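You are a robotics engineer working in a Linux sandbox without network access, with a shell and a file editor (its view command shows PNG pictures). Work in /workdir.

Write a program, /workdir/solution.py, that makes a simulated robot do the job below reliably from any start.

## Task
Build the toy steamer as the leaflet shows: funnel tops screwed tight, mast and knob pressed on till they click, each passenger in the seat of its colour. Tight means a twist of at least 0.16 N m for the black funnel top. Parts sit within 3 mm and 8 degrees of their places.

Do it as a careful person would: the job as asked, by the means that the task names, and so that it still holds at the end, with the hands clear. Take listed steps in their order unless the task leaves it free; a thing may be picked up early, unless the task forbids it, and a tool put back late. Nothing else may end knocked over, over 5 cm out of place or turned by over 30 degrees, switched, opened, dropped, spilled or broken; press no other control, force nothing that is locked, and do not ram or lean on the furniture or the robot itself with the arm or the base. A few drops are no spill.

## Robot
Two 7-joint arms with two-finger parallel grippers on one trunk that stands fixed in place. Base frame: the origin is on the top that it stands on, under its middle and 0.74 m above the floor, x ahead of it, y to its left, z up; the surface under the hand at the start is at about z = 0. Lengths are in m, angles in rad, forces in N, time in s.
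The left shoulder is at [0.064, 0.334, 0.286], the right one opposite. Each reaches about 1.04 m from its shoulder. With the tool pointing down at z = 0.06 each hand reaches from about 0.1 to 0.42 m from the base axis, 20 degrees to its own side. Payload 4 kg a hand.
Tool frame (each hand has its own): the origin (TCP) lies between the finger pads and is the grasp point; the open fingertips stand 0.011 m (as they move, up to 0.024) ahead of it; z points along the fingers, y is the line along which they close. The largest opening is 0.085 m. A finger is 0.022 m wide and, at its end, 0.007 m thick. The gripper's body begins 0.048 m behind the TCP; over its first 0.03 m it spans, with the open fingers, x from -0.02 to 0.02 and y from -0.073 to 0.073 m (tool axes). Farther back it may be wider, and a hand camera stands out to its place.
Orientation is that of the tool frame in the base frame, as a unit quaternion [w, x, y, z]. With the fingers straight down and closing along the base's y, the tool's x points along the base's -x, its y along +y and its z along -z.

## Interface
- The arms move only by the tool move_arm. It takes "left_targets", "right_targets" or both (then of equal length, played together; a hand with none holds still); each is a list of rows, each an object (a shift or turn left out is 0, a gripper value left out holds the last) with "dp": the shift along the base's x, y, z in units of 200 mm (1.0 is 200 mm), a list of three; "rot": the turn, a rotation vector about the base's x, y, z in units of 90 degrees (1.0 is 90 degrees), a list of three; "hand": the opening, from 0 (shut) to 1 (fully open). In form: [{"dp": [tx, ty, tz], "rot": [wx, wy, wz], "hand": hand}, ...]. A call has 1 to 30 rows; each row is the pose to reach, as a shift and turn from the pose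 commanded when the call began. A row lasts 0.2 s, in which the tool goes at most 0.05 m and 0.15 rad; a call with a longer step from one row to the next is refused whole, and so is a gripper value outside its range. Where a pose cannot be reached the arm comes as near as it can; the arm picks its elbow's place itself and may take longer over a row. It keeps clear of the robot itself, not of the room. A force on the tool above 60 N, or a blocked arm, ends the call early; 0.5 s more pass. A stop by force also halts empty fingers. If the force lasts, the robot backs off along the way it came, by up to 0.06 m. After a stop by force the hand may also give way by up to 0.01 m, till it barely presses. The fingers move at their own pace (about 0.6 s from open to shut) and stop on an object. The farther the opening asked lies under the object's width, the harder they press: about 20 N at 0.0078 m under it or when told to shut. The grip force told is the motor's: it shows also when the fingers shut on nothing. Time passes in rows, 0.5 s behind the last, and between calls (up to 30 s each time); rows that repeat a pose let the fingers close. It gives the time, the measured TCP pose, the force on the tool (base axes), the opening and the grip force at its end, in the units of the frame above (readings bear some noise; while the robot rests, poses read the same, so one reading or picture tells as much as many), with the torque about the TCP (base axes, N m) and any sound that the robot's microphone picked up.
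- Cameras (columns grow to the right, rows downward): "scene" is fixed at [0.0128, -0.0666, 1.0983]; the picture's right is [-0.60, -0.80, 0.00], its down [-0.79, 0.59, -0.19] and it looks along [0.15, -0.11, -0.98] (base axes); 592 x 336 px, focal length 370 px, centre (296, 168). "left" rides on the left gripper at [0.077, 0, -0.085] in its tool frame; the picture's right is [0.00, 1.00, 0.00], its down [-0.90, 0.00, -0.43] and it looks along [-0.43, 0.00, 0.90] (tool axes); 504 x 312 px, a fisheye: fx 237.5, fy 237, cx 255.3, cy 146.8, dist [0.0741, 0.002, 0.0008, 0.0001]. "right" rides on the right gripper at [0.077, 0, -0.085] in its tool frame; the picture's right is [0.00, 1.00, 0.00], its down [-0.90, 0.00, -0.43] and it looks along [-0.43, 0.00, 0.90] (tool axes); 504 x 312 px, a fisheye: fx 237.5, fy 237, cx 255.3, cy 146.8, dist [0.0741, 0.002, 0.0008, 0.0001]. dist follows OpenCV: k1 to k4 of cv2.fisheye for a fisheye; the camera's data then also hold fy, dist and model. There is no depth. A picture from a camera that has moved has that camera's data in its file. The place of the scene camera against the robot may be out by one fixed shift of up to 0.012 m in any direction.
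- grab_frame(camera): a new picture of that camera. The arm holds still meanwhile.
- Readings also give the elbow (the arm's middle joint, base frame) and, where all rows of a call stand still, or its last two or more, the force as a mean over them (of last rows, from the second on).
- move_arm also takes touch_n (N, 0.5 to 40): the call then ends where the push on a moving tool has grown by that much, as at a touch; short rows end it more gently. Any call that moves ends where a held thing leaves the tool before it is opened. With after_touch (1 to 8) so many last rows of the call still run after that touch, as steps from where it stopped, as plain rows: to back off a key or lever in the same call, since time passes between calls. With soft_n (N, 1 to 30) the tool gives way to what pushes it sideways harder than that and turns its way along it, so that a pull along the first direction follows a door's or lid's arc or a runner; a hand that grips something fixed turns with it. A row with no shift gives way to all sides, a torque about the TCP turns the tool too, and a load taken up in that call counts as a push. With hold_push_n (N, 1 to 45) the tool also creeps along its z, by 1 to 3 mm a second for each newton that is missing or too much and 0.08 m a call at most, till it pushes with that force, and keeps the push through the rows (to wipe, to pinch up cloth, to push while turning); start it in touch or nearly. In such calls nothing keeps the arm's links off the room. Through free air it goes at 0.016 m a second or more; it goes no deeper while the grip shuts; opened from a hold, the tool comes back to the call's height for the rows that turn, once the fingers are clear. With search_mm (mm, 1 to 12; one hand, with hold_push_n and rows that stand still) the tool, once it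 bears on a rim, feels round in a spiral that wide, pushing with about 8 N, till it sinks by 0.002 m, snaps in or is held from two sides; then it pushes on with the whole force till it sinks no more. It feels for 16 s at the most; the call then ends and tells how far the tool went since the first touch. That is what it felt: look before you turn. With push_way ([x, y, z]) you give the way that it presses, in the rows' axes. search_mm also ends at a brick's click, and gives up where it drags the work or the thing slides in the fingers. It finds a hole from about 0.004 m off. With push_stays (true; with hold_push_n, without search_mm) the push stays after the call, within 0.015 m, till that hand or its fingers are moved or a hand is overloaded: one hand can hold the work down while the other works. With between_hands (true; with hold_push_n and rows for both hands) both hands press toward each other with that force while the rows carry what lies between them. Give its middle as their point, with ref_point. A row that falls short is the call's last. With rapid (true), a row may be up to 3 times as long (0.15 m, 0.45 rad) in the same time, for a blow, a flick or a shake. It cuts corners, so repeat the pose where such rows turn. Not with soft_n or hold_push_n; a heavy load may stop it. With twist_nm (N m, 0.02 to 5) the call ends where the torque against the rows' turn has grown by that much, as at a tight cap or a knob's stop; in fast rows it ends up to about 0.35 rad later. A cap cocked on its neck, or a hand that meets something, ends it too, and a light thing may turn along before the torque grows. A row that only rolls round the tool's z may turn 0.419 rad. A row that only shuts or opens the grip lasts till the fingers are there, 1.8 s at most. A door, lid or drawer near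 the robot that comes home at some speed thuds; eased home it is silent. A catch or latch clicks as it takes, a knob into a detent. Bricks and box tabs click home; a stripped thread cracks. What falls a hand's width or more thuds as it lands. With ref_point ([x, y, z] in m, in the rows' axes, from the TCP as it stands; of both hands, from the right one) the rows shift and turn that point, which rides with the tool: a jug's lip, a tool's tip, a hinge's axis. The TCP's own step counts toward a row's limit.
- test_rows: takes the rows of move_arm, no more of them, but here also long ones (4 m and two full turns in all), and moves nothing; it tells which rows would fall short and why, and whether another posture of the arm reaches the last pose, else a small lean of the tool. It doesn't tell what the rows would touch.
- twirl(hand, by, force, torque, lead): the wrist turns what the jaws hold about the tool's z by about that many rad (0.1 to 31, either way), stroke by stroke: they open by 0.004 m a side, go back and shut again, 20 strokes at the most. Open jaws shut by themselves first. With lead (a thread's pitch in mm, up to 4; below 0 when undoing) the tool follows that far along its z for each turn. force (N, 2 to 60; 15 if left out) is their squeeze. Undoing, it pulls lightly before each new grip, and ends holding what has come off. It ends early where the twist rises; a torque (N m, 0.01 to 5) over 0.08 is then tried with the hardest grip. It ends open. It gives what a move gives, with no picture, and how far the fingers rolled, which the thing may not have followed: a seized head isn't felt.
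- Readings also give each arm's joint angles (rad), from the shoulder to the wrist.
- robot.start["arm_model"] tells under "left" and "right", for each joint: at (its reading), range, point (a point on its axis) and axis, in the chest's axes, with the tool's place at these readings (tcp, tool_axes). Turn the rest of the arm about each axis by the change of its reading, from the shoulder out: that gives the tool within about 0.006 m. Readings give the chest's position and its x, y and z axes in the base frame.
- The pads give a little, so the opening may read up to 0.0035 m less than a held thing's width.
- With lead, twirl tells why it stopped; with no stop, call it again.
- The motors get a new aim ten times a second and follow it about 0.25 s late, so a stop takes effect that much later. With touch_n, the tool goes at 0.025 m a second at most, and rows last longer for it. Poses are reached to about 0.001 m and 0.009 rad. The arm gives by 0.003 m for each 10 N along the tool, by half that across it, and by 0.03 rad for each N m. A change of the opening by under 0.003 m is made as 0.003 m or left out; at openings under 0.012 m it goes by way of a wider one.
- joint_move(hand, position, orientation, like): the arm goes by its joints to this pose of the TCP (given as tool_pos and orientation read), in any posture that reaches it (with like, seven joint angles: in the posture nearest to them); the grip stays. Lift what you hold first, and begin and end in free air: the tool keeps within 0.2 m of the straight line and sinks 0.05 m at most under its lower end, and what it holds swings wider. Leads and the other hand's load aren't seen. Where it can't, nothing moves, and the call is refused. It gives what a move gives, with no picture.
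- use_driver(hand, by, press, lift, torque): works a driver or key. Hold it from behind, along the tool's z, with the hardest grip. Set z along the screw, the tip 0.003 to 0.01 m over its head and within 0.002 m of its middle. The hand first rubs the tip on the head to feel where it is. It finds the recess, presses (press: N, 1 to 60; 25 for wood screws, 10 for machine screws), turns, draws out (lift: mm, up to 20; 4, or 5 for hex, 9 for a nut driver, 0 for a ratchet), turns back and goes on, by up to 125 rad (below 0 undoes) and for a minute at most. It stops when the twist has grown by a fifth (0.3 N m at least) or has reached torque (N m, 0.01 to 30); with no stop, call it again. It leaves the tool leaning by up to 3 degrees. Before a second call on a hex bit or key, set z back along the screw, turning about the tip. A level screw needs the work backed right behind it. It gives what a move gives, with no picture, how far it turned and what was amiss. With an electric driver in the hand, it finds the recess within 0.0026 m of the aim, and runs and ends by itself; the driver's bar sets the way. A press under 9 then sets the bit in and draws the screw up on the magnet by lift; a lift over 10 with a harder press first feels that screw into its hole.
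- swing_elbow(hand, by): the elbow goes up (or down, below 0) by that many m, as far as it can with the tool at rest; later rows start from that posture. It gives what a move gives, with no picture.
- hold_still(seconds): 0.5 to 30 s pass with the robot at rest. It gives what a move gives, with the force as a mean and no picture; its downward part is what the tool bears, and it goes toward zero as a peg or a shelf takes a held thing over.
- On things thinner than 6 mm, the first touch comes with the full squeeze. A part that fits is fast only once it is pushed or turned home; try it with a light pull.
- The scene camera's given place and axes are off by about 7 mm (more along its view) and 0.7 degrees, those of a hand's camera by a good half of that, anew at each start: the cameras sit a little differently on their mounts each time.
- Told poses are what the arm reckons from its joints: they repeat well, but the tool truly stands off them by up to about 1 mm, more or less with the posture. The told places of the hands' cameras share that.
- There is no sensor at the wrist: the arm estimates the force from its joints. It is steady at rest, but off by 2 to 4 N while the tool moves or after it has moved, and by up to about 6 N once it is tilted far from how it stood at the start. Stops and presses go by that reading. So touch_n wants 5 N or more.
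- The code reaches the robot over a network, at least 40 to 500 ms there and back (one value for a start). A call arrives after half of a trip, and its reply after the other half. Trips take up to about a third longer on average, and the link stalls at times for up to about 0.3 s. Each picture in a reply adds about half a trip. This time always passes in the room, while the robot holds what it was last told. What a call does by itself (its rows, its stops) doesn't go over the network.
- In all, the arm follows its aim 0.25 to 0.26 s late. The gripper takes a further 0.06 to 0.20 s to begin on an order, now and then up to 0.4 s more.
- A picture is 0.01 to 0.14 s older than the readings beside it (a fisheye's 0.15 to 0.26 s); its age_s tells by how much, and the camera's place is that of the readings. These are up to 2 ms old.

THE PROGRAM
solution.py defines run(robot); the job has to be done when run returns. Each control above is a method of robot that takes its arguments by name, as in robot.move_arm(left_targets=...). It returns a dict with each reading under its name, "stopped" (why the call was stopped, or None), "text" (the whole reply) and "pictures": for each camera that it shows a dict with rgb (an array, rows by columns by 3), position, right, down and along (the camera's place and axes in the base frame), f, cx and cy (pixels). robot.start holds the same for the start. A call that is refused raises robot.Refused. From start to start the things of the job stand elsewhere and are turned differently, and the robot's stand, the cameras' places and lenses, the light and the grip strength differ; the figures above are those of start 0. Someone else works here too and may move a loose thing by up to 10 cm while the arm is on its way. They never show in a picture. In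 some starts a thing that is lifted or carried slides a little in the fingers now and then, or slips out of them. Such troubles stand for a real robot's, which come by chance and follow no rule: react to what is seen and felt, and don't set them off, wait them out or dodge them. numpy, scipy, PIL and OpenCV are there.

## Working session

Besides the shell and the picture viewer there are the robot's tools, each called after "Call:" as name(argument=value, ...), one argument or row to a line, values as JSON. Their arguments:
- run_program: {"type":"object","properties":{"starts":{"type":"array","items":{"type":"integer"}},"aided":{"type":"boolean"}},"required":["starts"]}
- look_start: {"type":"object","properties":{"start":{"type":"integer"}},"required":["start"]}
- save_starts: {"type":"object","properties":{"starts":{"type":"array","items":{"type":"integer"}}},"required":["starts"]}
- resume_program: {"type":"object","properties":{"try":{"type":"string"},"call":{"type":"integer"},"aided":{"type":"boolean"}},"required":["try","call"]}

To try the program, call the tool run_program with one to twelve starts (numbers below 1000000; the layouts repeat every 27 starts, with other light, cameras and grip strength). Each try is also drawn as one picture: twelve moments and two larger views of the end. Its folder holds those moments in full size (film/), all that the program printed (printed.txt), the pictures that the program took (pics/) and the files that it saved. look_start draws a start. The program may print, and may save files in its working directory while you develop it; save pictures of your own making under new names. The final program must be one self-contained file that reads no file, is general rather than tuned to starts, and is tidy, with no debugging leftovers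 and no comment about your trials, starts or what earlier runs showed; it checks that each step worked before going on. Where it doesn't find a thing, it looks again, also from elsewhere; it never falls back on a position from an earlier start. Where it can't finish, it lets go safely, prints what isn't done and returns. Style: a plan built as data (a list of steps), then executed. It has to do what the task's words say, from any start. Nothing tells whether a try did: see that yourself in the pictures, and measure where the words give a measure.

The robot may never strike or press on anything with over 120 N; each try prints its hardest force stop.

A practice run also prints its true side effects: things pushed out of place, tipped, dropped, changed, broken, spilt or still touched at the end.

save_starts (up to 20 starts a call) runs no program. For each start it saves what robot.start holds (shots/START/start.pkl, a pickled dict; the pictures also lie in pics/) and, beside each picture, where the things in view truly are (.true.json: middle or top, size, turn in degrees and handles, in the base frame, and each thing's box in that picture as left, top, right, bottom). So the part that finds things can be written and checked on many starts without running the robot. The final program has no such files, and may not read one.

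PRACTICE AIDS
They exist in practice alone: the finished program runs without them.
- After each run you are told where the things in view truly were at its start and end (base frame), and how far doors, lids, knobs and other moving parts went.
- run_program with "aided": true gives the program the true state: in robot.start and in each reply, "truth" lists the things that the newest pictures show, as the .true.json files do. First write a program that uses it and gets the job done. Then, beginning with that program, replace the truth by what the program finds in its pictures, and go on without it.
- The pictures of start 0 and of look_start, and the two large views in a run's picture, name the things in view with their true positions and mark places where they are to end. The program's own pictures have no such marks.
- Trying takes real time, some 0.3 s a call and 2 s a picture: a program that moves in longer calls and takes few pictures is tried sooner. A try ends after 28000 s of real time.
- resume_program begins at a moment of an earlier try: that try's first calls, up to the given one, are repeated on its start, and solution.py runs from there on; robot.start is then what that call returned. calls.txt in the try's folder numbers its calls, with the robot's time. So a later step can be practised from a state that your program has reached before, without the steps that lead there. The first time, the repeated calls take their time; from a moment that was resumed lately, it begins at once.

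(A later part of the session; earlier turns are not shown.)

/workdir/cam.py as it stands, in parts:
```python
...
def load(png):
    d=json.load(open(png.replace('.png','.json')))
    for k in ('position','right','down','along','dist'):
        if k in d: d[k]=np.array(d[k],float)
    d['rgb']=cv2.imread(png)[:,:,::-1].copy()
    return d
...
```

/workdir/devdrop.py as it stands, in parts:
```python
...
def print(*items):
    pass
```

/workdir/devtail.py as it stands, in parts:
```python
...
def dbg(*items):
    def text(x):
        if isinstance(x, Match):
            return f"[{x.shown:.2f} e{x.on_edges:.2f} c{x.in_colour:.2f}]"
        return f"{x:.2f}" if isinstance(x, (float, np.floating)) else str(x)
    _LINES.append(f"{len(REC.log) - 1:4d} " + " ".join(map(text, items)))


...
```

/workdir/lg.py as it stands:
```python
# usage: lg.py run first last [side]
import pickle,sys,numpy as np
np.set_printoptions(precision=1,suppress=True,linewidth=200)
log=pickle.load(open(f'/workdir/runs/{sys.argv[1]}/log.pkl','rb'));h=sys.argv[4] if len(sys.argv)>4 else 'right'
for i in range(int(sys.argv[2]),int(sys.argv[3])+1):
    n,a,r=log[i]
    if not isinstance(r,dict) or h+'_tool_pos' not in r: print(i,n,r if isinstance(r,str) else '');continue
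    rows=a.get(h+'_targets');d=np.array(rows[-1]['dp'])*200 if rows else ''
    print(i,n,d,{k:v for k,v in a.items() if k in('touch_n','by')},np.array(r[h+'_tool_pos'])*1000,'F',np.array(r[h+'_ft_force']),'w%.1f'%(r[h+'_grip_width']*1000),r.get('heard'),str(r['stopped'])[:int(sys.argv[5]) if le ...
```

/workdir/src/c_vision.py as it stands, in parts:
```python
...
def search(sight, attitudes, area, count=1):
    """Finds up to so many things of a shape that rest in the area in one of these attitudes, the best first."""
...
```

```bash
cd /workdir && cat > drops.py <<'E'
import pickle,sys,re,numpy as np
for run in sys.argv[1:]:
    log=pickle.load(open(f'/workdir/runs/{run}/log.pkl','rb'));L=open(f'/workdir/runs/{run}/dbg.txt').read().split('\n');print('--',run)
    secs=[];
    for l in L:
        if '=====' in l: secs.append([])
        if secs and l: secs[-1].append(l)
    for s in secs:
        name=s[0].split('===== ')[1].split(' (')[0];d=[l for l in s if ' DROP ' in l];failed=any('FAILED' in l for l in s)
        if not d and not failed: continue
        tr=[l.split('TROUBLE ')[1].replace('the '+name,'~').replace('the ','')[:26] for l in s if 'TROUBLE' in l]
        tr=[t for i,t in enumerate(tr) if (i==0 or t!=tr[i-1]) and 'slipped' not in t]
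        land=seen=''
        if d:
            i=int(d[0].split()[0]);p=np.array(re.search(r'\[(.*)\]',d[0])[1].split(),float)/1000
            for j in range(i+4,min(len(log),i+40)):
                if log[j][0]=='grab_frame':
                    c=[x for x in log[j][2].get('truth',[]) if name.split()[-1] in x['name'].split()[-1] and (name.split()[-1]!='passenger' or name.split()[0] in x['name'])]
                    if c: x=min(c,key=lambda x:np.hypot(*(np.array(x['centre'])-p)[:2]));land=f"{[round(1000*v) for v in x['centre']]} t{x['tilt']}";break
            sn=[l for l in s if ' seen '+name in l and 'True' in l and int(l.split()[0])>i]
            if sn: m=re.search(r'(\d+) seen .*?\[(.*?)\] ([\d.]+) (\[.*\])',sn[0]);seen=f"+{int(m[1])-i} {np.array(m[2].split(),float).round().astype(int).tolist()} t{float(m[3]):.0f} {m[4][6:-1]}"
            land=f'@{i} z{p[2]*1000:.0f} '+land
        print('XX' if failed else 'ok',name[:9],land.replace(', ',','),'|',seen.replace(', ',','),'|',';'.join(tr)[:70])
E
python drops.py 018_start5 018_start11 018_start0 018_start2 018_start4 018_start6
```

```text
-- 018_start5
ok lifeboat @68 z104 [314,41,48] t0 | +10 [368,177,14] t90 e0.70 c0.65 | ~ was not where it had bee;left arm did not get there
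XX lifeboat @168 z125 [268,-38,50] t90 | +28 [371,177,14] t90 e0.73 c0.68 | ~ or a thing beside it has;~ was not where it had bee
XX saloon @294 z167  | +10 [400,54,15] t0 e0.86 c0.89 | left arm did not get there
ok cabin @488 z99 [298,45,59] t24 | +64 [298,44,63] t31 e0.81 c0.71 | ~ is nowhere to be seen
XX lifebuoy @644 z106  | +20 [230,86,17] t90 e0.88 c0.92 | fingers did not close on ~;left arm did not get there;fingers did not 
ok mast @735 z99  | +10 [323,-232,58] t180 e0.76 c1.00 | ~ or a thing beside it has;left arm did not get there
ok basket @865 z128 [454,-478,18] t90 | +10 [454,-476,19] t90 e0.79 c0.94 | ~ or a thing beside it has
XX knob @952 z161  | +10 [310,-311,11] t0 e0.99 c1.00 | fingers did not close on ~;fingers met something on t
ok purple pa @1052 z97 [174,-271,9] t90 | +10 [174,-270,9] t90 e0.80 c0.71 | 
XX yellow pa @1177 z124 [455,-206,9] t90 | +19 [456,-205,9] t90 e0.63 c0.90 | there is no way to take ~ 
-- 018_start11
ok lifeboat @70 z89 [323,-80,48] t180 | +22 [-122,278,8] t0 e0.57 c0.76 | 
XX lifeboat  |  | right arm has no free way 
XX saloon @136 z174  | +10 [465,-73,15] t0 e0.95 c0.95 | left arm did not get there
XX cabin @284 z95 [314,-14,57] t88 | +35 [314,-13,58] t85 e0.92 c0.81 | left arm did not get there;~ or a thing beside it has
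XX knob @590 z99  | +10 [223,-528,16] t0 e0.88 c0.98 | ~ did not stay on;fingers did not close on ~;~ was not where it had be
ok purple pa @729 z61 [230,-494,30] t0 | +10 [231,-495,30] t0 e0.91 c0.96 | 
-- 018_start0
XX lifeboat @98 z80 [280,44,10] t90 | +10 [280,43,10] t90 e0.66 c0.76 | there is no way to take ~ 
ok saloon @123 z88  | +10 [437,216,20] t0 e0.93 c0.93 | 
XX upper dec @176 z140 [348,53,15] t9 | +10 [347,52,16] t0 e0.89 c0.96 | there is no way to take ~ 
ok wheelhous @227 z107 [452,-423,32] t0 | +10 [453,-422,32] t0 e0.81 c0.89 | 
ok lifebuoy @278 z104 [214,116,11] t0 | +10 [214,115,10] t0 e0.83 c1.00 | 
XX mast @329 z80  | +17 [276,-170,81] t86 e0.63 c0.99 | right arm did not get ther;~ or a thing beside it has;~ was not where 
ok blue pass @385 z98 [279,-441,14] t90 | +10 [280,-441,14] t90 e0.79 c0.72 | 
XX green pas @543 z98 [282,-250,49] t90 |  | ~ is nowhere to be seen
-- 018_start2
XX lifeboat @69 z124 [314,32,8] t0 | +10 [314,31,8] t0 e0.97 c0.77 | there is no way to take ~ 
XX lifeboat  |  | there is no way to take ~ 
XX upper dec @122 z172 [458,-33,4] t0 | +10 [459,-34,2] t0 e0.91 c1.00 | there is no way to take ~ 
XX cabin @147 z93 [308,352,21] t88 | +10 [308,352,21] t90 e0.74 c0.88 | ~ or a thing beside it has;there is no way to take ~ 
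ok basket @616 z194 [372,-351,8] t180 | +9 [372,-351,8] t0 e0.88 c1.00 | right arm did not get ther
XX blue pass @757 z164 [422,59,9] t90 | +11 [423,58,9] t90 e0.77 c0.80 | there is no way to take ~ 
XX green pas @843 z145 [264,-256,65] t0 | +10 [265,-256,53] t178 e0.97 c0.80 | there is no way to take ~ 
-- 018_start4
XX lifeboat @69 z98 [426,-20,10] t90 | +10 [427,-21,10] t90 e0.69 c0.85 | fingers did not close on ~;~ or a thing beside it has;fingers did not 
XX lifeboat  |  | fingers did not close on ~;~ or a thing beside it has;fingers did not 
XX cabin @245 z82 [321,189,26] t88 | +10 [319,190,26] t90 e0.64 c0.60 | there is no way to take ~ 
ok funnel @714 z170 [124,227,17] t0 |  | 
XX funnel  |  | ~ is nowhere to be seen
ok funnel ba @951 z171 [303,-240,100] t0 | +10 [304,-240,100] t2 e1.00 c1.00 | 
ok lifebuoy @1057 z111  |  | 
XX mast @1086 z102  | +19 [373,-354,8] t90 e0.90 c0.99 | there is no way to take ~ 
ok blue pass @1119 z107 [400,-132,9] t90 | +20 [401,-132,9] t90 e0.74 c0.82 | 
-- 018_start6
ok saloon @140 z115  | +10 [422,89,31] t0 e0.88 c0.95 | ~ was not where it had bee
ok upper dec @216 z101 [359,125,17] t1 | +10 [359,126,17] t0 e0.99 c0.98 | 
XX cabin @269 z103 [308,-55,69] t100 | +19 [309,-54,67] t100 e0.76 c0.78 | there is no way to take ~ 
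XX wheelhous @303 z69 [371,-418,33] t90 | +16 [370,-412,36] t84 e0.70 c0.84 | ~ was not where it had bee;there is no way to take ~ 
ok funnel @681 z99 [323,97,22] t0 | +10 [322,98,22] t0 e0.94 c1.00 | 
ok funnel @734 z132 [138,162,14] t90 | +10 [139,163,15] t90 e0.92 c0.82 | 
XX funnel ba @831 z125 [265,-326,14] t90 | +10 [264,-326,15] t90 e0.84 c0.98 | there is no way to take ~ 
XX funnel ba  |  | there is no way to take ~ 
ok lifebuoy @856 z111  | +10 [275,56,5] t0 e0.88 c1.00 | 
XX mast @909 z96  | +10 [254,-607,13] t90 e0.62 c1.00 | ~ or a thing beside it has;~ was not where it had bee;~ or a thing bes
```

```bash
cd /workdir && f(){ awk -v a=$2 -v b=$3 '$1>=a && $1<=b' runs/$1/dbg.txt | grep -v " hull \| look " | cut -c1-${4:-135}; echo; }; f 018_start11 146 185 | head -22; python lg.py 018_start11 158 166 left 120; grep -h "did not get there" runs/018*/dbg.txt | cut -c14-150 | sort | uniq -c
```

```text
 146 seen saloon [464.53 -72.82  15.1 ] 0.00 [1.00 e0.95 c0.95] True
 146 grip left [464.53 -72.82  39.75] yaw -91.63 lean -0.00 open 64.00 cost 4.62
 146 grip left [ 306.87 -137.5    79.65] yaw -88.32 lean -0.00 open 64.00 cost 4.62
 146 cross left 0.13 [ 0.46 -0.07  0.13]
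 157 shut 54.00 [-0.   -0.39 -0.1 ]
 158 gripped [-0.44 -0.56 -0.09] [0.89 e0.98 c0.88]
 160 cross left 0.09 [ 0.31 -0.14  0.23]
 163 in hand [-0.08 -0.   -0.27] [0.88 e0.97 c0.88]
 163 line up [ 0.03 -0.64  0.29] [-0.    0.    0.36] [ 0.28 -0.03  0.22]
 167 in hand [ 0.   -0.    0.01] [0.88 e0.97 c0.88]
 167 line up [-0.32 -0.14 -0.1 ] [ 0.   -0.   -0.07] [-0.05 -0.19 -0.06]
 169   >> move_arm None stopped in row 25 (left hand): the force on the tool changed by as much as was asked; the commanded pose now l
 169 lowered 14.24 [ 0.17  0.05 -0.  ]
 172 in hand [-0.01  0.02 -0.07] [0.73 e0.98 c1.00]
 172 line up [ 0.29  0.23 -0.24] [ 0.   -0.   -0.22] [-0.13  0.55 -0.2 ]
 174   >> move_arm None stopped in row 4 (left hand): the force on the tool changed by as much as was asked; the commanded pose now li
 174 lowered 14.48 [ 0.49 -0.18 -0.  ]
 175 felt 12.18
 177 TROUBLE the left arm did not get there (out of reach)
 178 cross left 0.16 [ 0.42 -0.14  0.16]
 182 in hand [-0.33 -0.17  1.84] [0.88 e0.70 c0.88]
 184   >> move_arm None stopped in row 9 (left hand): the force on the tool changed by as much as was asked; the commanded pose now li
158 grab_frame 
159 move_arm [ 0.  0. 30.] {} [463.8 -72.2  69.6] F [ 1.   1.6 -1.4] w54.0 None None
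160 move_arm [ 0.  0. 20.] {} [464.4 -72.4  89.6] F [-0.5  1.1 -0.6] w54.0 None None
161 joint_move  {} [ 307.3 -137.9  228.6] F [ 2.   0.8 -1.8] w54.0 None None
162 hold_still  {} [ 307.6 -137.7  227.9] F [ 2.   0.9 -1.9] w54.0 None None
163 grab_frame 
164 move_arm [ 0.  -0.6  0.3] {} [ 307.2 -138.7  228.4] F [ 2.   0.6 -1.3] w54.0 None None
165 move_arm [ -0.  -0. -45.] {'touch_n': 6} [ 307.5 -138.5  182.4] F [0.8 0.9 1.3] w54.0 None None
166 hold_still  {} [ 307.3 -138.5  182.9] F [0.9 0.9 1.2] w54.0 None None
     16 the left arm did not get there (out of reach)
      4 the right arm did not get there (out of reach)
      1 the right arm did not get there (stopped in row 3 (right hand): the held thing left the tool; the commanded pose is now the measured one)
```

```bash
cd /workdir && ls && wc -l src/* && cat build.sh
```

```text
build.sh
cal12.pkl
cal25.npy
cal25b.npy
cam.py
devdrop.py
devtail.py
drops.py
dv.py
dv2.py
dv3.py
e1.py
ed.py
ex_common.py
hc.pkl
ih.py
leaf.py
lg.py
lib0.py
m1.py
m2.py
m3.py
m4.py
m5.py
m6.py
meas.py
o1.txt
o2.txt
pics
runs
shots
slides.py
sol_017.py
solution.py
src
src_017
start0
t1.py
t10.py
t11.py
t12.py
t13.py
t14.py
t15.py
t16.py
t17.py
t18.py
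t19.py
t2.py
t20.py
t21.py
t22.py
t3.py
t4.py
t5.py
t6.py
t7.py
t8.py
t9.py
tab.py
tab.txt
tw.py
undef.py
v
   76 src/a_head.py
  304 src/b_shapes.py
  440 src/c_vision.py
  188 src/d_arm.py
  202 src/e_scene.py
   94 src/f_grips.py
  416 src/g_builder.py
   73 src/h_plan.py
 1793 total
#!/bin/bash
# build.sh dev|final|drop P ONLY
cd /workdir
if [ "$1" = final ]; then cat src/*.py | grep -v '#DBG' > solution.py
elif [ "$1" = drop ]; then cat src/*.py devtail.py > solution.py; sed "s/@P@/$2/; s/@ONLY@/$3/" devdrop.py >> solution.py
else cat src/*.py devtail.py > solution.py; fi
python -c "import ast;ast.parse(open('solution.py').read())" && wc -l solution.py
```

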